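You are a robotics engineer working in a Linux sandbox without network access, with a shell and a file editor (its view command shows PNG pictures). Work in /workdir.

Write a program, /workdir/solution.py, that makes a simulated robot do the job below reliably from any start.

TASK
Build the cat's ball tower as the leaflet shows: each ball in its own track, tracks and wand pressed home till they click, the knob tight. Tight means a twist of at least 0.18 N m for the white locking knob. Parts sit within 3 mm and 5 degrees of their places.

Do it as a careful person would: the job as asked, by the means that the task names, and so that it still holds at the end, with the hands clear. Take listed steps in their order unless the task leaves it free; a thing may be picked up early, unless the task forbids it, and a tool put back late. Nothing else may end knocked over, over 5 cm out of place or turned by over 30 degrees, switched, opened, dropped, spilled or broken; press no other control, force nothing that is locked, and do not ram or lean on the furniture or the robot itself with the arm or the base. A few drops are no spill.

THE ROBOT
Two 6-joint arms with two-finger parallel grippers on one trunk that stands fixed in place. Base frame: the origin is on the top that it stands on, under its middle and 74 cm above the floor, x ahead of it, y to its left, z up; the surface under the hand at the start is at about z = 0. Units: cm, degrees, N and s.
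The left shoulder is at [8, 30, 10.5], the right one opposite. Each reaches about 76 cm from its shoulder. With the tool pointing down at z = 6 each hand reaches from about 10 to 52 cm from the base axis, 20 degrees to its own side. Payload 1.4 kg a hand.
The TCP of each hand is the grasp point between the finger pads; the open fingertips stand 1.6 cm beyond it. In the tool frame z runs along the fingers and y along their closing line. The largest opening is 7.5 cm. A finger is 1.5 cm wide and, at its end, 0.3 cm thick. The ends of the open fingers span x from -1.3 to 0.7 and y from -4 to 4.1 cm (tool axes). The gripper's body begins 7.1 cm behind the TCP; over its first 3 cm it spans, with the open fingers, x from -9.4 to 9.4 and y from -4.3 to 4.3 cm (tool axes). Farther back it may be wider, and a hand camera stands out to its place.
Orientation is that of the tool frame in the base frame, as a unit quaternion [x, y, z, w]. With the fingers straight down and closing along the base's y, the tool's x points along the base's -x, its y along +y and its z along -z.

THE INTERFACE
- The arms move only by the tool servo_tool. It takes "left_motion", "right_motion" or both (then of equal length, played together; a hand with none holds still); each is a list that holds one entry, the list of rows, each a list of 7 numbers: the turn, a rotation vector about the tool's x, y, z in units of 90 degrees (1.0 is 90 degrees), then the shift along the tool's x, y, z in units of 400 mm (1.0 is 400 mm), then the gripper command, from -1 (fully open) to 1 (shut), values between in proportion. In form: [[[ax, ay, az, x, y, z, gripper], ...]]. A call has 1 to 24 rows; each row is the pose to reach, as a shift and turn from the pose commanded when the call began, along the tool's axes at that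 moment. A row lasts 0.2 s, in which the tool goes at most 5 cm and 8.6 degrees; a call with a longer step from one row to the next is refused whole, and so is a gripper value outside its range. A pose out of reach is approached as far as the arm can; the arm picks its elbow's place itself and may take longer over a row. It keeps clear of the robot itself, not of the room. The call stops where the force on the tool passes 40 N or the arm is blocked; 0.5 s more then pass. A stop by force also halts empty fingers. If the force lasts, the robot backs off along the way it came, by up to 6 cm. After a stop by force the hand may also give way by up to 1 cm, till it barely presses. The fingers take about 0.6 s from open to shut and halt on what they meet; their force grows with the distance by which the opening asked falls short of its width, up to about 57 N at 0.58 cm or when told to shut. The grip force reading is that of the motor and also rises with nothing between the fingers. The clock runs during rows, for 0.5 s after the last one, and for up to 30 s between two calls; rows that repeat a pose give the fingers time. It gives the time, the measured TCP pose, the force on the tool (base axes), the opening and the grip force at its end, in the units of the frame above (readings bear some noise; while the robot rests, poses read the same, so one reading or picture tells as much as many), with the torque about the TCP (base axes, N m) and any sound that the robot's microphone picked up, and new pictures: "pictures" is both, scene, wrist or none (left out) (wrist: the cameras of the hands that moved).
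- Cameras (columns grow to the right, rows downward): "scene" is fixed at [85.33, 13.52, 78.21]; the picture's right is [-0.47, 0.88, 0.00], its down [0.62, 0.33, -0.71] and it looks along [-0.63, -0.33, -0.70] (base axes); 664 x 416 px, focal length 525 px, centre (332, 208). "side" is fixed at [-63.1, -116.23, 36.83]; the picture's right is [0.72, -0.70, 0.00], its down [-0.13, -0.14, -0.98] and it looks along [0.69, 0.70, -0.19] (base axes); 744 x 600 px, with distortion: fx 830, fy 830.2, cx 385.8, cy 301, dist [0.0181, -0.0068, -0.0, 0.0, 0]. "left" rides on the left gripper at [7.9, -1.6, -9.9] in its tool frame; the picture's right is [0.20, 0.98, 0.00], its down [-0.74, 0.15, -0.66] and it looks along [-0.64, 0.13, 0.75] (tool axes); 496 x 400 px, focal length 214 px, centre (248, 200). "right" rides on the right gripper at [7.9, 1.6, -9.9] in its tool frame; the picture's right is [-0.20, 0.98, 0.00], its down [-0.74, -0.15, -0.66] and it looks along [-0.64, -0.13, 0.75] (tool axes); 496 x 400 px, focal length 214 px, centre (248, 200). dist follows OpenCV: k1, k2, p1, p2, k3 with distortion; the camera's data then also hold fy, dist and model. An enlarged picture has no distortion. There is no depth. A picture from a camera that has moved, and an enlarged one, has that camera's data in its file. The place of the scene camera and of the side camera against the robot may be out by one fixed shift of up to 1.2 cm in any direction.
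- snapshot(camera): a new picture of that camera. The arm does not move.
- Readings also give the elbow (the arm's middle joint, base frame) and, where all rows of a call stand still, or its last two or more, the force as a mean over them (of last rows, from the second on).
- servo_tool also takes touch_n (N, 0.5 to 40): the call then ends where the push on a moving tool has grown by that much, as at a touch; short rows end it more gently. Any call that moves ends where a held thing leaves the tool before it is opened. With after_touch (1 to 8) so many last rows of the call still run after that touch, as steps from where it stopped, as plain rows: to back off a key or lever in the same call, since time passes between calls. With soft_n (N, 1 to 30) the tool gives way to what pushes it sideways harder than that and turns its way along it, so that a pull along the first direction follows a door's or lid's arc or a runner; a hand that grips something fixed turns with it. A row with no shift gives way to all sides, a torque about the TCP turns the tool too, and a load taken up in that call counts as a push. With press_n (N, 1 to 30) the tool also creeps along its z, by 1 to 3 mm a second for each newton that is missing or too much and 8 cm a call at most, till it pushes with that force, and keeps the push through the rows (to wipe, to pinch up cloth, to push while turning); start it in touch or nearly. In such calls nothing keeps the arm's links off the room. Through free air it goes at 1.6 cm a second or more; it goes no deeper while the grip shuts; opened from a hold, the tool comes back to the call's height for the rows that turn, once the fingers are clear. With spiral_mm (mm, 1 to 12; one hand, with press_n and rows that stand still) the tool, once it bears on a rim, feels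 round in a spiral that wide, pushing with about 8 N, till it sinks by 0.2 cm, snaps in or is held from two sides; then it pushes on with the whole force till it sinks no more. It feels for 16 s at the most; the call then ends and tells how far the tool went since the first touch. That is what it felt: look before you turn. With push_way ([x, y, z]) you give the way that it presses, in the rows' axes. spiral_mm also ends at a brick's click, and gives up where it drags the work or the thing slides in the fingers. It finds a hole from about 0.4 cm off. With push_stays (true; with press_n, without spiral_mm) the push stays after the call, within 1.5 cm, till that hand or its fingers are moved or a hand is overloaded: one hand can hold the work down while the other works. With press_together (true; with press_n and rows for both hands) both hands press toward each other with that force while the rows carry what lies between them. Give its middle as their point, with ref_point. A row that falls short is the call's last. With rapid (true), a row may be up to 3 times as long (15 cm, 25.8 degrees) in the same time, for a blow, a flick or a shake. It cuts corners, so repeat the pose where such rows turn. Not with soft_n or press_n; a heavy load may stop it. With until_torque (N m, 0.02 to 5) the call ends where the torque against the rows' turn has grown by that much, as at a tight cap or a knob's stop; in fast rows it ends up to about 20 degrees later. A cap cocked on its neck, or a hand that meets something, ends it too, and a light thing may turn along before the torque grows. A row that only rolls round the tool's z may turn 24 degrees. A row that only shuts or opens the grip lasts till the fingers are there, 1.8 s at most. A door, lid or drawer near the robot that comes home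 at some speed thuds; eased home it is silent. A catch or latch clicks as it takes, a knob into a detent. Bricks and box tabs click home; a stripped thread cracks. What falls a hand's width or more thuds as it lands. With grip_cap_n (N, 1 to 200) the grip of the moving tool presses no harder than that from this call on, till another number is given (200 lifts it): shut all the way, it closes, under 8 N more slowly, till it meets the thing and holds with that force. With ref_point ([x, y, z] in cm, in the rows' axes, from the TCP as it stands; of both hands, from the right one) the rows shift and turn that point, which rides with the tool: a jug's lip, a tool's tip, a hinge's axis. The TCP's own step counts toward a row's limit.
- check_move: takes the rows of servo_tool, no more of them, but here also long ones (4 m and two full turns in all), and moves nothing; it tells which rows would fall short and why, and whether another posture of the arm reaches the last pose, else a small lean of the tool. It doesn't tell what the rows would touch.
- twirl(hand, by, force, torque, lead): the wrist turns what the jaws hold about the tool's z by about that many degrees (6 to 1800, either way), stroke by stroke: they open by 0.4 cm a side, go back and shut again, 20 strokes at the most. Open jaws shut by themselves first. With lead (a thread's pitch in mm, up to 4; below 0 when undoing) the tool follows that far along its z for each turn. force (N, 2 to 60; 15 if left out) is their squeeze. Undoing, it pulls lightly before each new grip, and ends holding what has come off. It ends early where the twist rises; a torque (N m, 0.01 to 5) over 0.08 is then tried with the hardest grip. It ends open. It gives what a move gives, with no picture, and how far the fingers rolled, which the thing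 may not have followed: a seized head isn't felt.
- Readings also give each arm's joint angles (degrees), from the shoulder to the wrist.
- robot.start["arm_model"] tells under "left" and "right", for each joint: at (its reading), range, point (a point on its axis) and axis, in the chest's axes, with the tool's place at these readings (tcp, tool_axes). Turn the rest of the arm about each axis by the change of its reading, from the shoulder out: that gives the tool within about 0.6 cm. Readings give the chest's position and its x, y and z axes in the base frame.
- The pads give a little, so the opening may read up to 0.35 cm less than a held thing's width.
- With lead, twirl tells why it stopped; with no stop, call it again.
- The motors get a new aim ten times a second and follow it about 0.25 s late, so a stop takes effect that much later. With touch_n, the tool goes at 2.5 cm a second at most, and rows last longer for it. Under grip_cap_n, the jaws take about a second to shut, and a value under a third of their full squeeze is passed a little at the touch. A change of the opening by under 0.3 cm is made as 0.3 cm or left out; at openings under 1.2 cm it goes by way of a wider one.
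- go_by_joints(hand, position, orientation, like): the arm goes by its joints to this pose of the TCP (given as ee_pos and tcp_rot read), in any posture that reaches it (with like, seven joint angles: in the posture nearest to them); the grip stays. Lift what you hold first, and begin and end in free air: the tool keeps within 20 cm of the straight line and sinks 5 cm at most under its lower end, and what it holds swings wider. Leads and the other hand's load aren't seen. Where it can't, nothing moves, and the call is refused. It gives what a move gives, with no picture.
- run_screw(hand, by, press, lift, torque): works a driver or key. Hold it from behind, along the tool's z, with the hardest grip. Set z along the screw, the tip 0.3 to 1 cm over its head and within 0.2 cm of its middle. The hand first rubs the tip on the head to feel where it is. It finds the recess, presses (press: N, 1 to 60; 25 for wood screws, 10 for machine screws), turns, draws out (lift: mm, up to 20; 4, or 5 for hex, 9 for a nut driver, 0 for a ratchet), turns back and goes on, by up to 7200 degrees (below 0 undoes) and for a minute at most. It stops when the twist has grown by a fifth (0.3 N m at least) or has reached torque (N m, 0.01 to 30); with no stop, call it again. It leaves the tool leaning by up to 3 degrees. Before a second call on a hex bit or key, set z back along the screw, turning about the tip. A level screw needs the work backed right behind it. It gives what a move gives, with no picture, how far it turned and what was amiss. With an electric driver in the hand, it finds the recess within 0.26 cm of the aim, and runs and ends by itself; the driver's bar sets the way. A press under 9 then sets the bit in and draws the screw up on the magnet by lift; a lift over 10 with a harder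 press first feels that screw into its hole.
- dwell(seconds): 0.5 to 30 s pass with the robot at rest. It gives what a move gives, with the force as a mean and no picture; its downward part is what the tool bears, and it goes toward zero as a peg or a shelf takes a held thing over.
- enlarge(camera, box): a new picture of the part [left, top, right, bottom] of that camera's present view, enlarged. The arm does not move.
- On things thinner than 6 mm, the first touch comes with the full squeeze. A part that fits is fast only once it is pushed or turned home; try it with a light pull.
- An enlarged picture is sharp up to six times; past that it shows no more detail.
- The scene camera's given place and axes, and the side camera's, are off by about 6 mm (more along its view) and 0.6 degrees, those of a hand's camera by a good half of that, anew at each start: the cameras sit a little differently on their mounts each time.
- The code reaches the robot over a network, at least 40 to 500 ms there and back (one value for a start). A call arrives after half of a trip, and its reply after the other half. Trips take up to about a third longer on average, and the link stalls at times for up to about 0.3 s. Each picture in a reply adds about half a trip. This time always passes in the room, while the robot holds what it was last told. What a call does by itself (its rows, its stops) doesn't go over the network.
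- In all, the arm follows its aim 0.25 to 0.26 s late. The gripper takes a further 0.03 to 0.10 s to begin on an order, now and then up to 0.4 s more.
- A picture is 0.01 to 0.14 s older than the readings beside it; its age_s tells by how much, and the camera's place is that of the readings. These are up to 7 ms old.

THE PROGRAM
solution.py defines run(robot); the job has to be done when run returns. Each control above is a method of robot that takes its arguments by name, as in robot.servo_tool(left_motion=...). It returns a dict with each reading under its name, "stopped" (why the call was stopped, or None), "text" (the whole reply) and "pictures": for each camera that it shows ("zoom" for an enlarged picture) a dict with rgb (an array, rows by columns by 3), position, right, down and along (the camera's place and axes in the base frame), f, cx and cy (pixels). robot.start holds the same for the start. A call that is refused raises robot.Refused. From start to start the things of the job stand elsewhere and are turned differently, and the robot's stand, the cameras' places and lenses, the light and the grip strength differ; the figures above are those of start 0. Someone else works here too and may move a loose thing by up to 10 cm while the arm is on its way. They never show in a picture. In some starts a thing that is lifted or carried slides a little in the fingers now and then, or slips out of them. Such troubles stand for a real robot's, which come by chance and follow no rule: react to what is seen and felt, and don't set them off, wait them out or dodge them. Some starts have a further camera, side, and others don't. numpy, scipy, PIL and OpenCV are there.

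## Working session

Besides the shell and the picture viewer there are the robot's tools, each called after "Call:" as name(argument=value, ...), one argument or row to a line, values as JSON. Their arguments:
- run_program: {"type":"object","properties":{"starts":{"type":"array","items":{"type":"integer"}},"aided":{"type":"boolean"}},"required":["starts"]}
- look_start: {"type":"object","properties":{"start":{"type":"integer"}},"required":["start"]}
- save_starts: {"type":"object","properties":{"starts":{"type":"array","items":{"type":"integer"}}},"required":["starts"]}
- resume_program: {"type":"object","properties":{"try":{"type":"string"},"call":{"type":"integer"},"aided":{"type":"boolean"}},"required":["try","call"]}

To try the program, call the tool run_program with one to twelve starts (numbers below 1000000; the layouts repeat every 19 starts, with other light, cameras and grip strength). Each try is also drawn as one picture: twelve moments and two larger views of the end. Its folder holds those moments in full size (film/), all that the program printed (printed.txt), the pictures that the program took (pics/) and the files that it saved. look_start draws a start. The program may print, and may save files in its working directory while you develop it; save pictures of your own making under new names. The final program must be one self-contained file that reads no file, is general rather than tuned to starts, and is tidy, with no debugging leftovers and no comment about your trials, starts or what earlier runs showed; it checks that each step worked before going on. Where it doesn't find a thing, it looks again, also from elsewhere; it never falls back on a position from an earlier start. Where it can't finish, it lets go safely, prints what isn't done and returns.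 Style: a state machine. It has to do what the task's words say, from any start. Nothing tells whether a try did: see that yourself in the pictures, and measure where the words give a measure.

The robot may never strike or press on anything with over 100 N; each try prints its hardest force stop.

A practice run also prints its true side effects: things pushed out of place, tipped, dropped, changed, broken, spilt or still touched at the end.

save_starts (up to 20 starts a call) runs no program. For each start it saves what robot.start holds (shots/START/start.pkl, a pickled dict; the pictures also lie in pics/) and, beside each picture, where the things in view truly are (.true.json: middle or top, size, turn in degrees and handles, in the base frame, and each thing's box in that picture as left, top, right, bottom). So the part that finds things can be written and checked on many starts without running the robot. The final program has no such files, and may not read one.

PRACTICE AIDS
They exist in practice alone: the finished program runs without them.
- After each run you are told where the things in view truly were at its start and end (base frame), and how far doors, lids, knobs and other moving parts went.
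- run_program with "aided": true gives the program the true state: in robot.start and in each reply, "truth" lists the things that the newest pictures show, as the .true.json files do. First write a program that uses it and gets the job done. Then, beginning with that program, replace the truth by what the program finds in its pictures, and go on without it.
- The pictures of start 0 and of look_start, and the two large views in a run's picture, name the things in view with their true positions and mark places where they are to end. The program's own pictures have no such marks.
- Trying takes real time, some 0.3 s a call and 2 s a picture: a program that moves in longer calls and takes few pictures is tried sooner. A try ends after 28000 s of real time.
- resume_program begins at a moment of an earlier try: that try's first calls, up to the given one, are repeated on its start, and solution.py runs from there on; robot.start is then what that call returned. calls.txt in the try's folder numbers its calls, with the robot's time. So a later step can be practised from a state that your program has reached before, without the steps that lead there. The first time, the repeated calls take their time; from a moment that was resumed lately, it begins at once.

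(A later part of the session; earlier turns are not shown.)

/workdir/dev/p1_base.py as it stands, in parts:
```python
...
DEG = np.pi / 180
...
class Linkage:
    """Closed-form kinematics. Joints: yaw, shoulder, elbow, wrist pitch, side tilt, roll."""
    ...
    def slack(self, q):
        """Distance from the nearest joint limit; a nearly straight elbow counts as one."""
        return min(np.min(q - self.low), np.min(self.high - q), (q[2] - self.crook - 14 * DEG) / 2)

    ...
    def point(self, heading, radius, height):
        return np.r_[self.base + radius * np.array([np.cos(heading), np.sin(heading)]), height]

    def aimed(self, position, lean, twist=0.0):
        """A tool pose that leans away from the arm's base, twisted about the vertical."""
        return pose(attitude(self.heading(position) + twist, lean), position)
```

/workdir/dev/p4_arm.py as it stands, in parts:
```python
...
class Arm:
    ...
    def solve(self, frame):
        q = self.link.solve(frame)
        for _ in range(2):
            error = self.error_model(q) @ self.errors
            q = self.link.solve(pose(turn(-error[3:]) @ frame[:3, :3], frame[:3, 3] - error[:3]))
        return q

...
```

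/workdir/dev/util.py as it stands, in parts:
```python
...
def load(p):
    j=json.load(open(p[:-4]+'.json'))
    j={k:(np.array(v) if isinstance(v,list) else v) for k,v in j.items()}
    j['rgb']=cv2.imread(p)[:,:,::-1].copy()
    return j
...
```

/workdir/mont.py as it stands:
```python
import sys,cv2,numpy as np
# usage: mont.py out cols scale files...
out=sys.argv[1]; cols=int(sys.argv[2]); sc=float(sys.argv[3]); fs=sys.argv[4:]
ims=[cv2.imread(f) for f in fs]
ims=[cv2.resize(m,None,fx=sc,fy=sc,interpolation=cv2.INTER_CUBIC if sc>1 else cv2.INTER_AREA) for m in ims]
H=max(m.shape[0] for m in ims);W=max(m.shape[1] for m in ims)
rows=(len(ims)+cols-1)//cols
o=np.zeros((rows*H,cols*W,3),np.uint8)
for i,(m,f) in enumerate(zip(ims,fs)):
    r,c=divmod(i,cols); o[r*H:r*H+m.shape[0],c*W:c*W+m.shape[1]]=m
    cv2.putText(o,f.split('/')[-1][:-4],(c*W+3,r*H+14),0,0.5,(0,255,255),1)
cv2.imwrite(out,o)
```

```bash
cd /workdir; cat dev/p5_job.py
```

```text
# ---------------------------------------------------------------- the parts

# pad: the point in the tool frame that takes the part's axis at 'height'. width: what the fingers meet there.
# level: the height of the part's underside in the finished tower. leans: how far the hand may lean, in degrees.
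Part = namedtuple("Part", "pad height width squeeze level leans")
PARTS = {
    "yellow ball": Part((-0.15, 0, 0.8), 1.75, 3.5, 30, 0.7, (0, 36)),
    "teal track": Part((-0.2, 0, 0.4), 3.2, 4.2, 60, 4.9, (0, 30)),
    "pink ball": Part((-0.15, 0, 0.8), 1.75, 3.5, 30, 5.3, (0, 36)),
    "orange track": Part((-0.2, 0, 0.4), 3.2, 4.2, 60, 9.5, (0, 30)),
    "green ball": Part((-0.15, 0, 0.8), 1.75, 3.5, 30, 9.9, (0, 36)),
    "cover": Part((-0.1, 0, 1.0), 1.45, 3.6, 40, 14.1, (0, 36)),
    "knob": Part((-0.15, 0, 0.6), 1.6, 3.4, 40, 15.9, (0, 40)),
    "wand": Part((-0.25, 0, 0.4), 7.8, 2.4, 60, 17.4, (0, 55)),
}
CHANNELS = {"yellow ball": 6.8, "pink ball": 5.6, "green ball": 4.4}
TABLE = ((8.0, 44.5), (-74.0, 66.0))
TRAY_FLOOR = 0.4
LOOSE_TOP = 9.8

HAND_POINTS = np.array([(x, side * y, z) for side in (-1, 1) for x, y, z in (
    (0.6, 3.0, 1.5), (-0.6, 3.0, 1.3), (0.6, 4.2, -1.5), (-3.0, 3.3, -1.5), (0.7, 5.4, -5.0), (-5.0, 3.5, -4.0), (-9.0, 4.3, -7.0),
    (1.5, 4.3, -7.1), (-3.5, 0.0, -7.1), (1.5, 0.0, -7.1), (5.5, 2.5, -8.0), (9.4, 3.5, -7.5), (9.4, 0.0, -7.5), (10.0, 2.5, -12.0))])


class Trouble(Exception):
    """A step did not work. It names the state that deals with it."""

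    def __init__(self, reason, state):
        super().__init__(reason)
        self.state = state


def cage(shapes, frame, margin=0.0):
    """Points round the shapes at their top and bottom."""
    angles = np.arange(16) * np.pi / 8
    rings = []
    for shape in shapes:
        tiers = [(shape.radius, shape.bottom), (shape.radius, shape.top)] if isinstance(shape, Ball) else shape.profile
        rings += [ring_points(radius + margin, height + k * margin / 2, angles) for radius, height in tiers for k in (-1, 1)]
    return carry(frame, np.vstack(rings))


def collides(points, shapes, place, margin):
    radius, height = np.hypot(*(points[:, :2] - place[:2]).T), points[:, 2] - place[2]
    tiers = np.vstack([[(shape.radius, shape.top)] if isinstance(shape, Ball) else shape.profile for shape in shapes])
    return bool(((radius[:, None] < tiers[:, 0] + margin) & (height[:, None] < tiers[:, 1] + min(margin, 1.2))).any())


# ---------------------------------------------------------------- the job

class Job:
    def __init__(self, robot):
        self.robot = robot
        self.arms = {hand: Arm(robot, hand) for hand in HANDS}
        self.arm = self.arms["right"]
        self.places, self.built = {}, []
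        self.name, self.held = None, None
        self.lean = self.twist = 0.0

    # -- the scene

    def shapes(self, name):
        """A thing's shapes; the foot carries all that is built on it but the balls."""
        if name != "foot":
            return SHAPES[name]
        return SHAPES[name] + [shape.raised(PARTS[part].level) for part in self.built if part not in CHANNELS for shape in SHAPES[part]]

    def floor(self, name):
        return {"foot": 0.0, "wand": TRAY_FLOOR + 0.3}.get(name, TRAY_FLOOR)

    def seek(self, picture, name, near=None, within=0.0):
        """A rough place for the thing, from its colour alone, and a score."""
        area = TABLE if near is None else [(middle - within, middle + within) for middle in near[:2]]
        shape = [shape for shape in self.shapes(name) if name != "foot" or shape.radius > 5][-1]
        return search(picture, shape, self.floor(name), area)

    def measure(self, arm, picture, name, rough, doubt=1.0):
        """The thing's place from its edges, or None. Large things also show the arm its errors."""
        shapes = self.shapes(name)
        large = shapes[0].radius > 5
        fit = Fit(picture, shapes, pose(None, rough), (doubt, 0.7, 2 * DEG) if large else (doubt, 0.3, 0.3 * DEG))
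        if fit.support < 0.4 or fit.doubt > 0.2 or (fit.colour < 0.55 and name != "knob"):
            return None
        if large and fit.tilt_doubt < 0.45 * DEG:
            return arm.learn(picture, fit.frame, self.floor(name), 0.08 if name == "foot" else 0.2)
        return fit.place

    def sight(self, name):
        """Looks where the thing was last, then all round that place. Tells how far it has moved; None if it isn't seen."""
        arm, last = self.arm, self.places[name]
        picture = self.look(cage(self.shapes(name), pose(None, last), 1.5))
        score, rough = self.seek(picture, name, last, 2.0)
        place = self.measure(arm, picture, name, rough) if score > 0.3 else None
        if place is None:
            score, place = self.seek(self.look(), name, last, 14.0)
            if score < 0.4:
                return None
            self.places[name] = place
            return np.inf
        self.places[name] = place
        return np.linalg.norm(place[:2] - last[:2])

    def look(self, points=None):
        """A picture by the working hand, in which what it holds counts as hiding the rest."""
        picture = self.arm.look(points)
        if self.held is not None:
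            picture.hide(picture.shape_mask(SHAPES[self.name], picture.tool @ self.held), 0.4 * picture.scale(picture.tool[:3, 3]))
        return picture

    # -- getting about

    def envelope(self, arm, frame):
        points = HAND_POINTS
        if self.held is not None and arm is self.arm:
            points = np.vstack([points, cage(SHAPES[self.name], self.held)[::2]])
        return carry(frame, points)

    def obstructed(self, points, margin, spare=()):
        in_hand = [self.name] if self.held is not None else []
        return any(collides(points, self.shapes(name), place, margin)
                   for name, place in self.places.items() if name not in (*spare, *in_hand))

    def travel(self, arm, goal, **options):
        """Up, over everything, and down to the goal."""
        start = arm.frame
        if np.linalg.norm(start[:2, 3] - goal[:2, 3]) < 2.5 and angle_between(start[:3, 2], goal[:3, 2]) < 12 * DEG:
            return arm.go(goal, 1.5, **options)
        for height in max(start[2, 3], goal[2, 3]) + np.arange(0, 30, 1.5):
            tops = [arm.leaned(shifted(frame, (height - frame[2, 3]) * UP)) for frame in (start, goal)]
            if tops[0] is None or tops[1] is None:
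                continue
            across = arm.line(*tops, 2.5)
            swept = np.vstack([self.envelope(arm, frame) for frame in [tops[0], *across]])
            tower = "foot" in self.places and collides(swept, self.shapes("foot"), self.places["foot"], 8.0)
            if swept[:, 2].min() > LOOSE_TOP + 0.8 and not tower:
                across = [frame if arm.ease(frame) > 0 or arm.leaned(frame) is None else arm.leaned(frame) for frame in across]
                return arm.follow(arm.line(start, tops[0], 1.8) + across + arm.line(tops[1], goal, 1.8), **options)
        raise Trouble("there is no clear way for the hand", "give up")

    def park(self, arm):
        heading = 70 * DEG if arm.hand == "left" else -70 * DEG
        goal = arm.link.aimed(arm.link.point(heading, 25, 17), 10 * DEG)
        if np.linalg.norm(arm.frame[:3, 3] - goal[:3, 3]) > 4:
            self.travel(arm, goal)

    # -- planning

    def hold_pose(self, arm, name, place, lean, twist=0.0):
        """The tool's pose when it holds the part upright with its underside at that place."""
        part = PARTS[name]
        return arm.link.aimed(place + part.height * UP, lean, twist) @ pose(None, -np.array(part.pad))

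    def seat(self, arm, name):
        """Where the part's underside is to end. A ball goes to the near side of its channel if there is room for the hand."""
        foot = self.places["foot"]
        side = np.pi if arm.link.radius(foot) > 27 else 0.0
        return np.r_[foot[:2], PARTS[name].level] + ring_points(CHANNELS.get(name, 0.0), 0.0, arm.link.heading(foot) + side)

    def approach_height(self, name):
        """How far over its grip the hand is clear of the part."""
        return SHAPES[name][-1].top - PARTS[name].height + 2.2

    def entry_height(self, name):
        """How far over its seat the part first touches the tower."""
        if name in CHANNELS:
            return 1.2
        return self.shapes("foot")[-1].top - PARTS[name].level

    def plan(self, name):
        """Hand, lean and twist that suit both the place where the part lies and its seat."""
        part, options = PARTS[name], []
        for arm in self.arms.values():
            for lean in np.arange(part.leans[0], part.leans[1] + 1, 2) * DEG:
                seated = self.hold_pose(arm, name, self.seat(arm, name), lean)
                ease = min(arm.ease(seated), arm.ease(shifted(seated, (self.entry_height(name) + 1.0) * UP)))
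                for twist in np.radians([0, 25, -25, 50, -50]) if ease > -3 else []:
                    grasp = self.hold_pose(arm, name, self.places[name], lean, twist)
                    points = self.envelope(arm, grasp)
                    if points[:, 2][HAND_POINTS[:, 2] < -5].min() > 2.2 and not self.obstructed(points, 0.6, [name]):
                        both = min(ease, arm.ease(grasp), arm.ease(shifted(grasp, self.approach_height(name) * UP)))
                        far = arm.link.radius(self.places[name]) + arm.link.radius(self.places["foot"])
                        options.append((min(both, 4.0) * 3 - (lean + abs(twist) / 2) / DEG / 4 - far / 8, both, arm.hand, lean, twist))
                        if both > 0:
                            break
        return max(options, default=None)

    # -- states

    def survey(self):
        """Both hands look over the table from three sides."""
        sightings = {}
        for arm in self.arms.values():
            sign, pictures = (1 if arm.hand == "left" else -1), []
            for heading in sign * np.radians([-56, -28, 0, 28, 56]):
                self.travel(arm, arm.link.aimed(arm.link.point(heading, 23, 16.5), 4 * DEG))
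                pictures.append(self.robot.snapshot(camera=arm.hand)["pictures"][arm.hand])
            arm.find_mount([Picture(data) for data in (*pictures, self.robot.start["pictures"][arm.hand])])
            self.park(arm)
            pictures = [arm.picture(data) for data in pictures]
            for name in ("foot", "teal track", "orange track", *(part for part in PARTS if "track" not in part)):
                for picture in pictures:
                    arm.locate(picture)
                    score, rough = self.seek(picture, name)
                    distance = np.linalg.norm(rough - picture.camera[:3, 3])
                    if score > 0.35 and distance < 55:
                        place = self.measure(arm, picture, name, rough)
                        merit = score - distance / 100 + (place is not None)
                        sightings.setdefault(name, []).append((merit, tuple(rough if place is None else place)))
        self.places = {name: np.array(max(found)[1]) for name, found in sightings.items()}
        return "choose"

    def choose(self):
        self.name = next((name for name in PARTS if name not in self.built), None)
        if self.name is None:
            return "finish"
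        _, ease, hand, self.lean, self.twist = self.plan(self.name)
        self.arm = self.arms[hand]
        for arm in self.arms.values():
            if arm is not self.arm:
                self.park(arm)
        return "approach"

    def approach(self):
        """Comes down over the part in stages, looking at each."""
        arm, name = self.arm, self.name
        opening = min(PARTS[name].width + 2.6, WIDE_OPEN)
        clear = self.approach_height(name)
        for lift, tolerance in ((clear + 3, 2.5), (clear, 0.8), (0.0, 0.6)):
            goal = shifted(self.hold_pose(arm, name, self.places[name], self.lean, self.twist), lift * UP)
            if lift > clear:
                self.travel(arm, arm.leaned(goal), opening=opening)
            else:
                arm.settle(goal, 0.8, 0.2)
            moved = self.sight(name)
            if moved is None:
                raise Trouble(f"the {name} is not in sight", "search")
            if moved > tolerance:
                arm.go(arm.leaned(shifted(arm.frame, (clear + 3 - lift) * UP)))
                return "choose"
        return "grasp"

    def grasp(self):
        arm, name, part = self.arm, self.name, PARTS[self.name]
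        goal = self.hold_pose(arm, name, self.places[name], self.lean, self.twist)
        if np.linalg.norm(goal[:3, 3] - arm.frame[:3, 3]) > 0.15:
            arm.settle(goal, 0.5, 0.15)
        self.held = inverse(arm.frame) @ pose(None, self.places[name])
        self.held[1, 3] -= carry(self.held, part.height * UP)[1]
        arm.grip(0.0, 6, grip_cap_n=part.squeeze)
        if not self.holding():
            raise Trouble(f"the fingers missed the {name}", "let go")
        del self.places[name]
        arm.go(shifted(arm.frame, 2.5 * UP), 0.7)
        return "carry"

    def holding(self):
        return -0.55 < self.arm.gap - PARTS[self.name].width < 0.25

    def over_seat(self, lift):
        """The tool's pose that holds the part upright over its seat, as it now sits in the fingers."""
        arm, place = self.arm, self.seat(self.arm, self.name) + lift * UP
        rotation = self.hold_pose(arm, self.name, place, self.lean)[:3, :3]
        if self.name not in CHANNELS:
            rotation = swing(rotation @ self.held[:3, 2], UP) @ rotation
        return pose(rotation, place - rotation @ self.held[:3, 3])

    def inspect(self):
        """Measures the held part and the tower in one picture. Gives the part's offset from its seat."""
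        arm, name, foot = self.arm, self.name, self.places["foot"]
        tower = self.shapes("foot")
        framed = tower if "track" in name or name in CHANNELS else tower[2:]
        picture = arm.look(np.vstack([cage(SHAPES[name], arm.frame @ self.held, 0.8), cage(framed, pose(None, foot), 0.6)]))
        if name not in CHANNELS:
            fit = Fit(picture, SHAPES[name], picture.tool @ self.held, (0.4, 0.4, 2 * DEG))
            if fit.support < 0.25:
                raise Trouble(f"the {name} is not seen in the fingers", "let go")
            self.held = inverse(picture.tool) @ fit.frame
        picture.hide(picture.shape_mask(SHAPES[name], picture.tool @ self.held), 0.2 * picture.scale(picture.tool[:3, 3]))
        if "track" in name:
            fit = Fit(picture, tower, pose(None, foot), (0.8, 0.12, 0.25 * DEG))
            place = fit.place if fit.support > 0.3 and fit.colour > 0.5 else None
        else:
            place = self.measure(arm, picture, "foot", foot)
        if place is None:
            raise Trouble("the tower is not where it was", "search")
        self.places["foot"] = place
        return carry(picture.tool, self.held[:3, 3]) - self.seat(arm, name)

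    def carry_over(self):
        self.travel(self.arm, self.arm.leaned(self.over_seat(self.entry_height(self.name) + 2.5)))
        self.inspect()
        return "align"

    def align(self):
        entry = self.entry_height(self.name)
        for lift in (1.0, 0.5, 0.4, 0.4, 0.4, 0.4):
            self.arm.settle(self.over_seat(entry + lift), 0.5, 0.1)
            offset = self.inspect()
            if np.hypot(*offset[:2]) < (0.3 if self.name in CHANNELS else 0.12) and lift < 1:
                break
        return "seat"
```

```bash
cd /workdir; cat dev/xlog.py dev/xdebug.py dev/xcommon.py dev/x4.py dev/mk.sh; cat dev/vis.py
```

```text
import pickle
np.set_printoptions(precision=2,suppress=True,linewidth=200)
class Spy:
    def __init__(s,robot):
        s.r=robot; s.first=s.start=robot.start; s.Refused=robot.Refused; s.log=[]; s.n=0; s.tag=''; s.state=dict(robot.start); s.truth={}
        s.take(robot.start)
    def take(s,r):
        for t in r.get('truth',[]): s.truth[t['name']]=t
    def __getattr__(s,name):
        def call(**k):
            r=getattr(s.r,name)(**k); s.n+=1; s.take(r)
            s.state.update(r)
            s.log.append(dict(n=s.n,name=name,tag=s.tag,args=k,rep={a:b for a,b in r.items() if a!='pictures'},state={a:b for a,b in s.state.items() if a not in('pictures','text','truth','arm_model')}))
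            return r
        return call
    def save(s): pickle.dump(s.log,open('log.pkl','wb'))
def extra(r):
    return ' | '.join(l for l in r['text'].split('\n') if not l.startswith(('left_','right_','clock','chest','right joints','left joints')))

_Fit=Fit; SPY=[None]; FITS=[]
class Fit(_Fit):
    def __init__(s,picture,shapes,guess,spread):
        _Fit.__init__(s,picture,shapes,guess,spread)
        R=SPY[0]; p=picture
        im=np.clip(p.rgb*(1-.3*p.hidden[...,None])+p.hidden[...,None]*[30,0,0],0,255).astype(np.uint8)
        for q in p.project(carry(s.frame,s.points)):
            x,y=(q+.5).astype(int)
            if 0<=x<im.shape[1] and 0<=y<im.shape[0]: im[y,x]=(255,255,0)
        t=f'{R.n} {shapes[0].colour}{len(shapes)} sup {s.support:.2f} col {s.colour:.2f} seen {s.seen:.2f} sd {s.doubt:.2f} {s.tilt_doubt/DEG:.2f}'
        cv2.putText(im,t,(3,14),0,.45,(255,255,0)); cv2.imwrite(f'fit{len(FITS):03d}.jpg',im[:,:,::-1])
        FITS.append(dict(n=R.n,text=t,frame=s.frame,guess=guess,spread=spread,change=s.change,data=p.data,camera=p.camera,tool=getattr(p,'tool',None),hidden=np.packbits(p.hidden>0),shapes=[(x.colour,x.bottom) for x in shapes]))
        say(f'  fit{len(FITS)-1}',t,s.place,'axis',np.degrees(s.axis[:2]),'chg',s.change[:3])
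_pi=Picture.__init__
def _pinit(s,d): _pi(s,d); s.data={k:v for k,v in d.items()}
Picture.__init__=_pinit
LINES=[]
def say(*a): LINES.append(' '.join(str(x) for x in a))
def dump(R):
    R.save(); open('say.txt','w').write('\n'.join(LINES)+'\n')
    for f in FITS:
        if 'rgb' in f['data']: f['data']={k:v for k,v in f['data'].items() if k!='rgb'}
    pickle.dump(FITS,open('fits.pkl','wb'))

CHECK={}
def checkpoint(J,R,state):
    def flat(o,skip): return {k:v for k,v in vars(o).items() if k not in skip}
    CHECK[R.n]=pickle.dumps(dict(state=state,job=flat(J,('robot','arms','arm')),hand=J.arm.hand,truth=R.truth,arms={h:flat(a,('robot','link','lens')) for h,a in J.arms.items()},
        start={**{k:v for k,v in R.first.items() if k!='pictures'},'pictures':{h:{**R.first['pictures'][h],'rgb':None} for h in HANDS}}))
    pickle.dump(CHECK,open('check.pkl','wb'))
def restore(R):
    import base64
    c=pickle.loads(base64.b64decode(RESUME)); now=R.start
    for h in HANDS: c['start']['pictures'][h]['rgb']=np.zeros((400,496,3),np.uint8)
    R.start=R.first=c['start']; J=Job(R); vars(J).update(c['job']); J.arm=J.arms[c['hand']]; R.truth=c['truth']; R.n=RESUME_N
    for h in HANDS: vars(J.arms[h]).update(c['arms'][h])
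    return J,c['state']

def run(robot):
    global R,J
    R=Spy(robot); SPY[0]=R
    try:
        J=restore(R)[0] if RESUME else Job(R)
        main()
    finally: dump(R)
def T(n): return [t for k,t in R.truth.items() if n in k][0]
def tr(*ns): return [(n,T(n)['centre'],T(n)['tilt'],T(n)['yaw']) for n in ns]
def show(tag,r,*ns):
    a=J.arm; P=a.frame@J.held if J.held is not None else a.frame
    say(R.n,tag,P[:3,3]-J.seat(a,J.name),np.degrees(P[:2,2]),'F',a.force,'M',r[a.hand+'_moment'],'gap',a.gap,extra(r),tr(*ns))
def to_seat(n):
    s='choose'
    while s!='seat':
        say(R.n,n,s); R.tag=s; checkpoint(J,R,s)
        s={'choose':J.choose,'approach':J.approach,'grasp':J.grasp,'carry':J.carry_over,'align':J.align}[s]()
        if s=='approach': say('plan',J.arm.hand,J.lean/DEG,J.twist/DEG,J.plan(n)[1])
    R.tag='seat'; say(R.n,n,'seat'); checkpoint(J,R,s)
def simple(n):
    to_seat(n); a=J.arm; k=n.split()[0]
    if n in CHANNELS:
        show('low',a.go(J.over_seat(.4),.5),k); show('open',a.grip(4.3),k)
    else:
        a.heard=[]; show('down',a.go(J.over_seat(.05),.3),k,'foot')
        for f in (12,18,24,30) if 'track' in n else (3,):
            show(f'press {f}',a.press(f),k,'foot')
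            if a.heard: break
        show('open',a.grip(PARTS[n].width+1.5),k)
    J.held=None; J.built.append(n)
    a.go(a.leaned(shifted(a.frame,(J.approach_height(n)+1)*UP)),1); say('after',J.sight('foot'),tr(k,'foot'))
def main():
    J.survey(); say(J.places)
    for h,a in J.arms.items(): say(h,'mount',a.mount[:3,3]-a.given_mount[:3,3],np.degrees(a.errors[:14]),a.errors[14])
    for n in list(PARTS)[:6]: simple(n)
    to_seat('knob')
cd /workdir/dev; cat p1_base.py p3_vision.py p4_arm.py p5_job.py xlog.py xdebug.py > ../solution.py
if [ -n "$2" ]; then python -c "
import pickle,base64
print('RESUME=',base64.b64encode(pickle.load(open('../runs/$2/check.pkl','rb'))[$3]));print('RESUME_N=$3')" >> ../solution.py; else echo "RESUME=None" >> ../solution.py; fi
cat $1 >> ../solution.py; python -m py_compile ../solution.py
import pickle,json,time,sys
exec(open('/workdir/dev/p1_base.py').read()+open('/workdir/dev/p3_vision.py').read())
from util import load
np.set_printoptions(precision=2,suppress=True,linewidth=200)
def mount(h):
    s=-1 if h=='left' else 1
    return pose(Rotation.from_matrix(np.array([[-.2*s,.98,0],[-.74,-.15*s,-.66],[-.64,-.13*s,.75]]).T).as_matrix(),(7.9,1.6*s,-9.9))
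def draw(F,s=1,im=None):
    p=F.picture
    if im is None: im=cv2.resize(np.clip(p.rgb*(1-.35*p.hidden[...,None])+p.hidden[...,None]*[40,0,0],0,255).astype(np.uint8),None,fx=s,fy=s,interpolation=cv2.INTER_CUBIC)
    for q in p.project(carry(F.frame,F.points)):
        x,y=((q+.5)*s).astype(int)
        if 0<=x<im.shape[1] and 0<=y<im.shape[0]: im[y,x]=(255,255,0)
    return im
def sheet(ims,cols,out='/workdir/pics/m.png'):
    H=max(i.shape[0] for i in ims);W=max(i.shape[1] for i in ims); S=np.zeros((-(-len(ims)//cols)*H,cols*W,3),np.uint8)
    for k,i in enumerate(ims): S[k//cols*H:k//cols*H+i.shape[0],k%cols*W:k%cols*W+i.shape[1]]=i
    cv2.imwrite(out,S[:,:,::-1])
```

```bash
cd /workdir; ls runs/009_start7 | head -80; tail -25 runs/009_start7/say.txt | cut -c1-260; echo; tail -25 runs/009_start9/say.txt | cut -c1-260; grep -n "knob" runs/009_start7/say.txt | head -3 | cut -c1-900; grep -n "knob" runs/009_start9/say.txt | head -3 | cut -c1-900
```

```text
calls.txt
check.pkl
film
film.png
fit000.jpg
fit001.jpg
fit002.jpg
fit003.jpg
fit004.jpg
fit005.jpg
fit006.jpg
fit007.jpg
fit008.jpg
fit009.jpg
fit010.jpg
fit011.jpg
fit012.jpg
fit013.jpg
fit014.jpg
fit015.jpg
fit016.jpg
fit017.jpg
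fit018.jpg
fit019.jpg
fit020.jpg
fit021.jpg
fit022.jpg
fit023.jpg
fit024.jpg
fit025.jpg
fit026.jpg
fit027.jpg
fit028.jpg
fit029.jpg
fit030.jpg
fit031.jpg
fit032.jpg
fit033.jpg
fit034.jpg
fit035.jpg
fit036.jpg
fit037.jpg
fit038.jpg
fit039.jpg
fit040.jpg
fit041.jpg
fit042.jpg
fit043.jpg
fit044.jpg
fit045.jpg
fit046.jpg
fit047.jpg
fit048.jpg
fit049.jpg
fit050.jpg
fit051.jpg
fit052.jpg
fit053.jpg
fit054.jpg
fit055.jpg
fit056.jpg
fit057.jpg
fit058.jpg
fit059.jpg
fit060.jpg
fit061.jpg
fit062.jpg
fit063.jpg
fit064.jpg
fit065.jpg
fit066.jpg
fit067.jpg
fit068.jpg
fit069.jpg
fit070.jpg
fit071.jpg
fit072.jpg
fit073.jpg
fit074.jpg
fit075.jpg
after 0.05922627667839831 [('green', [32.1, -24.6, 11.7], 2, -22.0), ('foot', [27.8, -25.6, 3.0], 0, 47.0)]
138 cover choose
plan right 20.0 0.0 7.242758857941874
138 cover approach
  fit75 141 blue1 sup 0.72 col 0.99 seen 1.00 sd 0.01 0.13 [30.88 15.39  0.81] axis [-0.05 -0.38] chg [ 0.09 -0.26  0.41]
  fit76 145 blue1 sup 0.73 col 0.98 seen 1.00 sd 0.01 0.12 [30.77 15.23  0.58] axis [ 0.01 -0.25] chg [0.2  0.21 0.18]
  fit77 149 blue1 sup 0.77 col 0.98 seen 0.94 sd 0.01 0.12 [30.88 14.98  0.41] axis [ 0.12 -0.  ] chg [0.39 0.06 0.01]
149 cover grasp
153 cover carry
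  fit78 156 blue1 sup 0.40 col 0.89 seen 0.77 sd 0.02 0.29 [ 25.99 -25.07  19.2 ] axis [2.87 0.82] chg [-0.08 -0.03 -0.07]
  fit79 156 purple3 sup 0.56 col 0.99 seen 0.17 sd 0.03 0.18 [ 26.35 -25.56  -0.07] axis [0.19 0.04] chg [ 0.18 -0.32 -0.07]
156 cover align
  fit80 160 blue1 sup 0.40 col 0.90 seen 0.77 sd 0.02 0.28 [ 26.43 -25.53  17.88] axis [0.02 0.26] chg [-0.   -0.    0.01]
  fit81 160 purple3 sup 0.55 col 0.99 seen 0.16 sd 0.04 0.20 [ 26.42 -25.27  -0.07] axis [ 0.06 -0.22] chg [-0.    0.27 -0.05]
  fit82 164 blue1 sup 0.40 col 0.90 seen 0.77 sd 0.02 0.32 [ 26.53 -25.41  17.31] axis [ 0.56 -0.01] chg [-0.01 -0.   -0.03]
  fit83 164 purple3 sup 0.54 col 0.99 seen 0.16 sd 0.03 0.17 [ 26.5  -25.46  -0.03] axis [-0.03 -0.03] chg [ 0.04 -0.15  0.  ]
164 cover seat
165 down [-0.03  0.1   0.18] [ 0.19 -0.11] F [3.5 0.  4.2] M [0.02, 0.1, 0.1] gap 3.49  [('cover', [27.8, -25.6, 15.4], 2, -120.0), ('foot', [27.8, -25.6, 3.0], 0, 47.0)]
166 press 3 [-0.03  0.11 -0.11] [-0.84 -0.33] F [ 1.5 -1.4  7.4] M [0.0, 0.29, 0.12] gap 3.49  [('cover', [27.8, -25.6, 15.1], 3, -120.0), ('foot', [27.8, -25.6, 3.0], 0, 47.0)]
167 open [ 0.05  0.12 -0.31] [-0.84 -0.37] F [ 1.8 -0.5  5.6] M [-0.03, 0.16, 0.08] gap 5.09  [('cover', [27.8, -25.6, 15.0], 0, -120.0)]
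  fit84 169 purple4 sup 0.41 col 0.94 seen 0.18 sd 0.02 0.10 [ 26.09 -25.45  -0.06] axis [1.83 0.44] chg [-0.14 -0.3  -0.06]
after 0.13287227012075878 [('cover', [27.8, -25.6, 15.0], 0, -120.0), ('foot', [27.8, -25.6, 3.0], 0, 47.0)]
169 knob choose
plan right 32.0 0.0 6.112494980109676
169 knob approach

plan left 14.0 0.0 4.831137976701466
162 cover approach
  fit81 165 blue1 sup 0.75 col 0.99 seen 1.00 sd 0.01 0.13 [38.72 51.77  0.45] axis [-0.35 -0.28] chg [0.04 0.43 0.05]
  fit82 167 blue1 sup 0.75 col 0.98 seen 0.98 sd 0.01 0.12 [38.65 51.7   0.4 ] axis [-0.05 -0.1 ] chg [ 0.25  0.24 -0.  ]
  fit83 169 blue1 sup 0.76 col 0.96 seen 0.92 sd 0.01 0.12 [38.68 51.67  0.39] axis [-0.06 -0.15] chg [ 0.31 -0.34 -0.01]
169 cover grasp
171 cover carry
  fit84 174 blue1 sup 0.59 col 0.86 seen 0.76 sd 0.01 0.19 [23.79 17.29 19.45] axis [-0.94  0.01] chg [-0.03  0.1  -0.15]
  fit85 174 purple3 sup 0.61 col 0.92 seen 0.24 sd 0.02 0.09 [24.04 17.57 -0.06] axis [-0.03 -0.33] chg [-0.07 -0.03 -0.08]
174 cover align
  fit86 178 blue1 sup 0.62 col 0.86 seen 0.76 sd 0.01 0.17 [24.23 17.56 17.87] axis [-0.13 -0.14] chg [0.   0.   0.01]
  fit87 178 purple3 sup 0.59 col 0.91 seen 0.23 sd 0.01 0.09 [24.09 17.5   0.02] axis [0.08 0.07] chg [0.03 0.01 0.03]
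  fit88 180 blue1 sup 0.62 col 0.86 seen 0.76 sd 0.01 0.17 [24.19 17.55 17.42] axis [ 0.2  -0.22] chg [ 0. -0. -0.]
  fit89 180 purple3 sup 0.59 col 0.91 seen 0.22 sd 0.01 0.09 [24.1  17.46 -0.02] axis [0.05 0.08] chg [-0.   -0.06 -0.03]
180 cover seat
181 down [-0.1  -0.05  0.43] [-0.96  0.75] F [1.8 0.2 3.2] M [0.15, 0.07, 0.02] gap 3.45  [('cover', [24.4, 17.8, 15.6], 1, -161.0), ('foot', [24.4, 17.8, 3.0], 0, 33.0)]
182 press 3 [-0.11 -0.08 -0.08] [-1.07  0.78] F [2.7 1.5 7.5] M [0.13, 0.16, -0.07] gap 3.45  [('cover', [24.4, 17.8, 15.1], 1, -161.0), ('foot', [24.4, 17.8, 3.0], 0, 33.0)]
183 open [-0.04  0.02 -0.05] [-1.21  0.72] F [-0.7 -0.8  0.7] M [0.0, 0.0, 0.01] gap 5.06  [('cover', [24.4, 17.8, 15.0], 0, -163.0)]
  fit90 185 purple4 sup 0.54 col 0.87 seen 0.26 sd 0.01 0.06 [24.08 17.45 -0.12] axis [ 0.03 -0.07] chg [ 0.24  0.24 -0.12]
after 0.042707088236224926 [('cover', [24.4, 17.8, 15.0], 0, -163.0), ('foot', [24.4, 17.8, 3.0], 0, 33.0)]
185 knob choose
plan left 29.999999999999996 0.0 7.36788531244415
185 knob approach
  fit91 188 white1 sup 0.69 col 0.57 seen 1.00 sd 0.02 0.23 [ 28.45 -22.97   0.06] axis [-0.01 -0.3 ] chg [ 0.16 -0.47 -0.34]
  fit92 191 white1 sup 0.75 col 0.54 seen 1.00 sd 0.02 0.20 [ 28.78 -22.8    0.17] axis [ 0.05 -0.33] chg [ 0.25 -0.48 -0.23]
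35:{'foot': array([ 26.85, -25.46,  -0.01]), 'teal track': array([22.59,  2.1 ,  0.44]), 'orange track': array([ 32.59, -50.42,   0.03]), 'cover': array([32.79, 14.76,  0.43]), 'knob': array([31.99, 21.2 ,  0.4 ]), 'yellow ball': array([ 19.58, -55.81,   0.05]), 'pink ball': array([ 19.67, -62.53,   0.4 ]), 'green ball': array([ 19.48, -48.03,  -0.2 ]), 'wand': array([ 37.73, -63.47,   0.7 ])}
156:169 knob choose
158:169 knob approach
40:{'foot': array([24.29, 17.99,  0.04]), 'teal track': array([25.25, 42.64,  0.38]), 'orange track': array([30.54, -9.71,  0.32]), 'yellow ball': array([ 17.51, -15.94,   0.57]), 'green ball': array([16.2 , -8.33,  0.45]), 'cover': array([38.94, 51.61, -0.07]), 'knob': array([ 27.45, -22.58,   0.56]), 'wand': array([ 36.67, -22.13,   0.58]), 'pink ball': array([ 18.51, -23.84,   0.47])}
160:185 knob choose
162:185 knob approach
```

View /workdir/runs/009_start7/film.png

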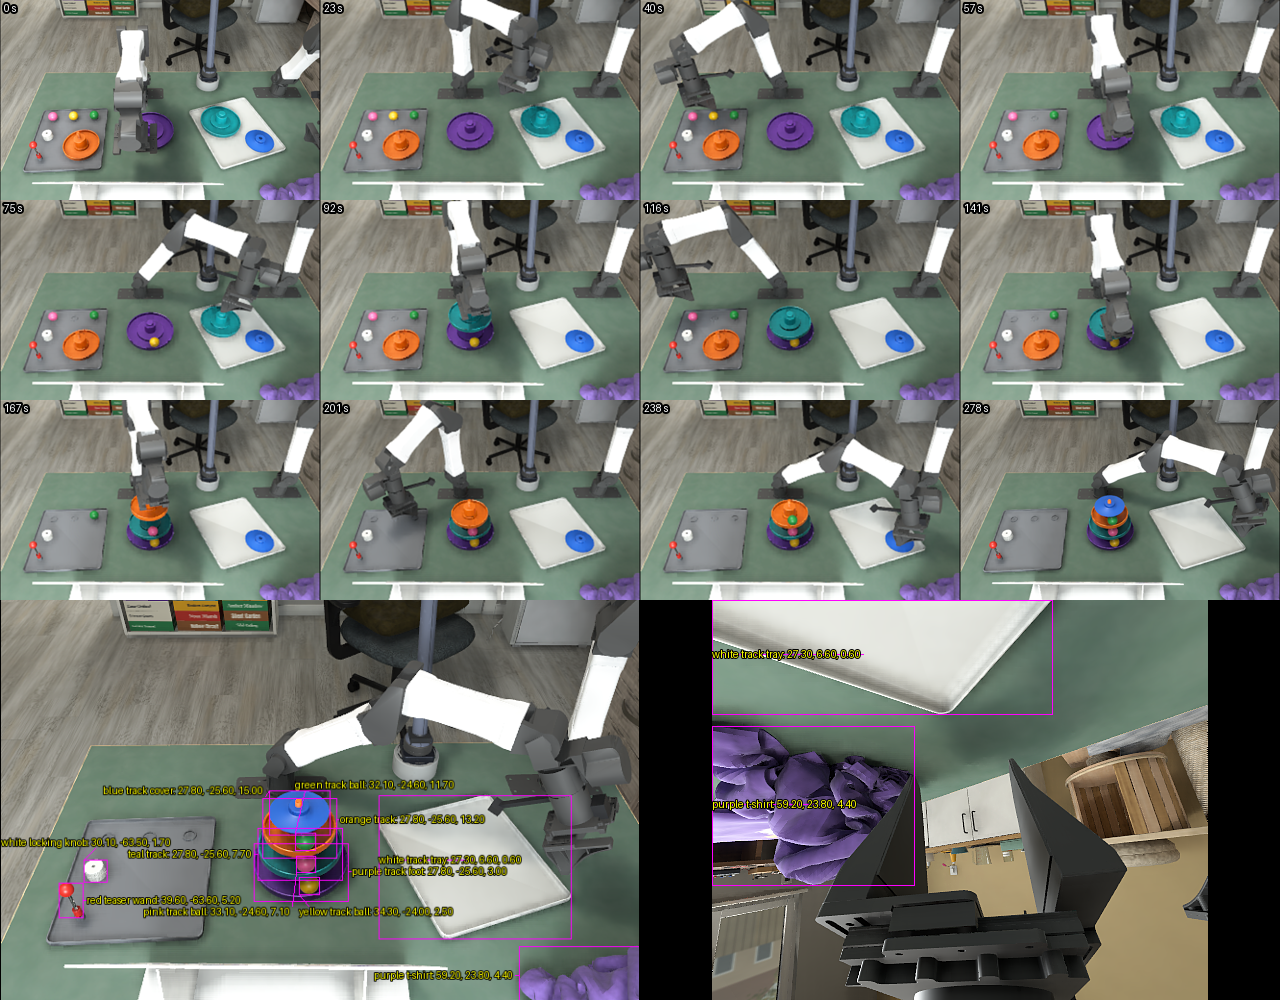

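```bash
cd /workdir; ls runs/009_start9/pics | tail -5; python mont.py pics/m.png 3 1 runs/009_start9/fit091.jpg runs/009_start9/fit092.jpg $(ls runs/009_start9/pics/*.png | tail -2) $(ls runs/009_start9/film/* | tail -1); tail -12 runs/009_start9/calls.txt | cut -c1-200; cat runs/009_start9/printed.txt | tail -20 | cut -c1-300
```

```text
228_zoom.png
232_zoom.json
232_zoom.png
233_left.json
233_left.png
185 338.8 s enlarge
186 344.9 s servo_tool
187 346.6 s servo_tool
188 346.8 s enlarge
189 349.3 s servo_tool
190 350.6 s servo_tool
191 350.8 s enlarge
192 352.8 s servo_tool
193 354.1 s servo_tool
194 355.4 s servo_tool
195 355.7 s enlarge
196 356.0 s snapshot
Traceback (most recent call last):
  File "solution.py", line 1067, in run
    main()
    ~~~~^^
  File "solution.py", line 1097, in main
    to_seat('knob')
    ~~~~~~~^^^^^^^^
  File "solution.py", line 1078, in to_seat
    s={'choose':J.choose,'approach':J.approach,'grasp':J.grasp,'carry':J.carry_over,'align':J.align}[s]()
  File "solution.py", line 937, in approach
    raise Trouble(f"the {name} is not in sight", "search")
<run_path>.Trouble: the knob is not in sight
```

View /workdir/pics/m.png

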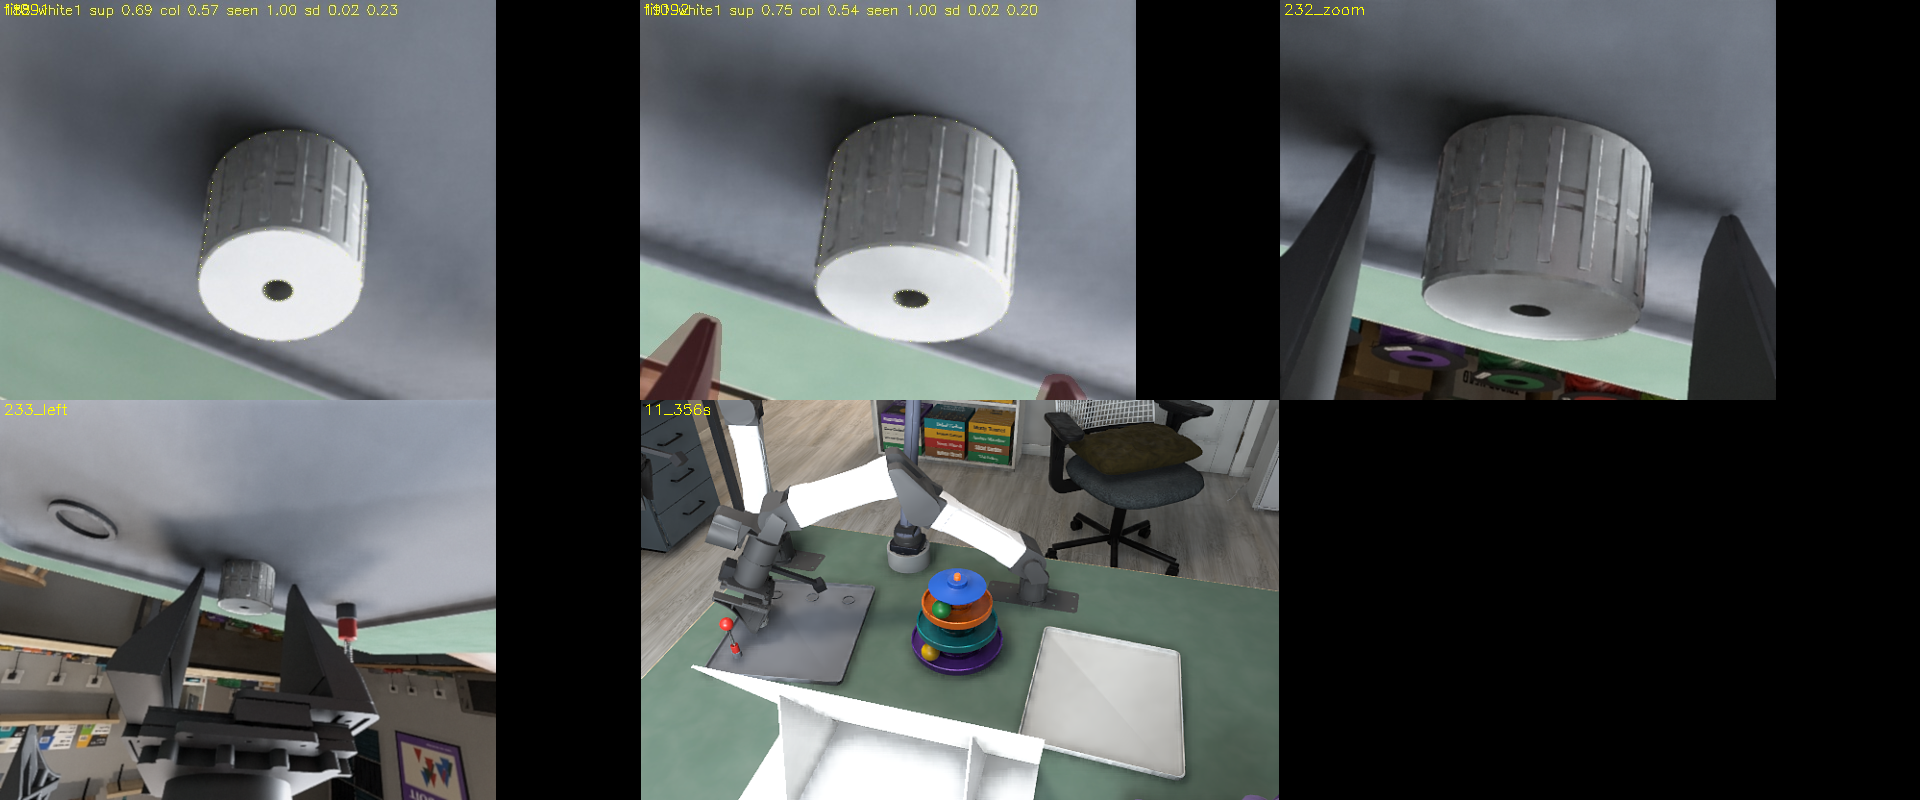

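```bash
cd /workdir; grep -n "white" runs/009_start7/say.txt | cut -c1-200; grep -n "white" runs/009_start9/say.txt | cut -c1-200; cat dev/t1.py; cat dev/util.py; cd dev; cat > /tmp/q.py <<'E'
exec(open('/workdir/dev/vis.py').read())
import json,glob
S,_=None,None
st=pickle.load(open('/workdir/shots/7/start.pkl','rb'))
L=Linkage(st['arm_model']['right'],np.array(st['chest position']))
print(np.degrees(L.low),np.degrees(L.high),L.tool,L.drop)
for z in (17.6,18.2,19,26.5):
    out=[]
    for r in range(14,56,3):
        for lean in range(0,70):
            if L.slack(L.solve(L.aimed(L.point(0,r,z),lean*DEG)))>1.5*DEG: break
        out.append((r,lean))
    print(z,out)
for s in range(19):
    t=json.load(open(glob.glob(f'/workdir/shots/{s}/pics/*scene.true.json')[0]))
    t=t if isinstance(t,list) else t.get('things',t)
    g=lambda n:[np.array(x['centre'][:2]) for x in t if n in x['name']]
    f=g('foot')[0]
    print(s,'foot',f,'rR %.0f rL %.0f'%(np.hypot(*(f-[8,-30])),np.hypot(*(f-[8,30]))),'knob',g('knob'),'wand',g('wand'),'grey',g('grey'))
E
python /tmp/q.py 2>&1 | sed 's/array//g'
```

```text
10:  fit9 11 white1 sup 0.28 col 0.61 seen 1.00 sd 0.20 0.30 [29.25 19.55  0.41] axis [-0.    0.03] chg [ 0.09 -0.14  0.01]
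11:  fit10 11 white1 sup 0.25 col 0.61 seen 1.00 sd 0.14 0.30 [29.11 19.77  0.35] axis [0. 0.] chg [-0.05 -0.11 -0.05]
12:  fit11 11 white1 sup 0.17 col 0.49 seen 1.00 sd 0.13 0.30 [30.26 19.21  0.54] axis [ 0.01 -0.02] chg [ 0.73 -1.05  0.14]
13:  fit12 11 white1 sup 0.32 col 0.55 seen 0.33 sd 0.16 0.30 [32.68 19.67  0.52] axis [ 0.   -0.01] chg [ 0.69 -1.53  0.12]
32:  fit31 22 white1 sup 0.35 col 0.29 seen 0.46 sd 0.23 0.30 [ 34.46 -44.36   0.56] axis [0.01 0.  ] chg [ 0.4  -1.71  0.16]
17:  fit16 11 white1 sup 0.30 col 0.42 seen 0.48 sd 0.47 0.30 [ 26.38 -19.02   0.42] axis [0. 0.] chg [-0.13 -0.18  0.02]
33:  fit32 22 white1 sup 0.27 col 0.91 seen 1.00 sd 0.16 0.30 [ 28.38 -23.31   0.6 ] axis [ 0.02 -0.01] chg [ 1.3 -0.5  0.2]
34:  fit33 22 white1 sup 0.66 col 0.85 seen 1.00 sd 0.08 0.30 [ 27.27 -22.71   0.57] axis [-0.03  0.01] chg [ 0.   -0.09  0.17]
35:  fit34 22 white1 sup 0.68 col 0.84 seen 1.00 sd 0.06 0.29 [ 27.45 -22.58   0.56] axis [-0.04 -0.02] chg [-0.    0.04  0.16]
36:  fit35 22 white1 sup 0.33 col 0.88 seen 0.51 sd 0.14 0.30 [ 28.86 -21.47   0.48] axis [-0.    0.02] chg [0.83 1.15 0.08]
163:  fit91 188 white1 sup 0.69 col 0.57 seen 1.00 sd 0.02 0.23 [ 28.45 -22.97   0.06] axis [-0.01 -0.3 ] chg [ 0.16 -0.47 -0.34]
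164:  fit92 191 white1 sup 0.75 col 0.54 seen 1.00 sd 0.02 0.20 [ 28.78 -22.8    0.17] axis [ 0.05 -0.33] chg [ 0.25 -0.48 -0.23]
from vis import *
m=pickle.load(open('mounts.pkl','rb'))
NM={'foot':'purple track foot','teal track':'teal track','orange track':'orange track','cover':'blue track cover','knob':'white locking knob','wand':'red teaser wand','yellow ball':'yellow track ball','pink ball':'pink track ball','green ball':'green track ball'}
err=[];out={n:[] for n in NM}
for s in range(19):
    truth={}
    for cam in('scene','side','left','right'):
        try:
            for t in json.load(open(f'../shots/{s}/pics/000_{cam}.true.json'))['things']: truth[t['name']]=t
        except FileNotFoundError: pass
    for k,h in enumerate(HANDS+('scene',)):
        p=Picture(load(f'../shots/{s}/pics/000_{h}.png'))
        if h!='scene':
            c=p.camera; p.camera=mount(h); t=time.time(); o=camera_offset(p,7.5); mm=m[2*s+k]
            err.append(o-(mm[:3]+np.cross(mm[3:],mount(h)[:3,3])))
            p.camera=shifted(p.camera,o); p.hide(p.mask(hand_lumps(7.5),np.eye(4)),3); p.camera=c@inverse(mount(h))@p.camera
        for n in NM:
            sc,pl=search(p,SHAPES[n][-1],0 if n=='foot' else .7 if n=='wand' else .4,((8,45),(-72,62)))
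            if NM[n] in truth: out[n].append((round(sc,2),round(float(np.linalg.norm(pl[:2]-truth[NM[n]]['centre'][:2])),1),s,h[0]))
print(np.std(err,0),np.abs(err).max(0),time.time()-t)
for n in out:
    good=sorted(o for o in out[n] if o[1]<3.5); bad=sorted(o for o in out[n] if o[1]>=3.5)
    print(n,'good',len(good),[o[0] for o in good],'\n    bad',bad[-4:])
import json,cv2,numpy as np,pickle
def load(p):
    j=json.load(open(p[:-4]+'.json'))
    j={k:(np.array(v) if isinstance(v,list) else v) for k,v in j.items()}
    j['rgb']=cv2.imread(p)[:,:,::-1].copy()
    return j
def camR(p):
    R=np.array([p['right'],p['down'],p['along']],float).T
    u,_,vt=np.linalg.svd(R); return u@vt
def proj(p,X,R=None,t=None):
    R=camR(p) if R is None else R; t=p['position'] if t is None else t
    c=(np.asarray(X,float)-t)@R
    return np.stack([p['f']*c[...,0]/c[...,2]+p['cx'],p['f']*c[...,1]/c[...,2]+p['cy']],-1)
Traceback (most recent call last):
  File "/tmp/q.py", line 1, in <module>
    exec(open('/workdir/dev/vis.py').read())
    ~~~~^^^^^^^^^^^^^^^^^^^^^^^^^^^^^^^^^^^^
  File "<string>", line 3, in <module>
ModuleNotFoundError: No module named 'util'
```

```bash
cd /workdir/dev; PYTHONPATH=. python /tmp/q.py 2>&1 | sed 's/array//g'; cd ..; python mont.py pics/m.png 3 1 $(ls runs/009_start7/pics/*_right.png | head -6)
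```

```text
Traceback (most recent call last):
  File "/tmp/q.py", line 1, in <module>
    exec(open('/workdir/dev/vis.py').read())
    ~~~~^^^^^^^^^^^^^^^^^^^^^^^^^^^^^^^^^^^^
  File "<string>", line 2, in <module>
  File "<string>", line 10, in <module>
ModuleNotFoundError: No module named 'cv2'
```

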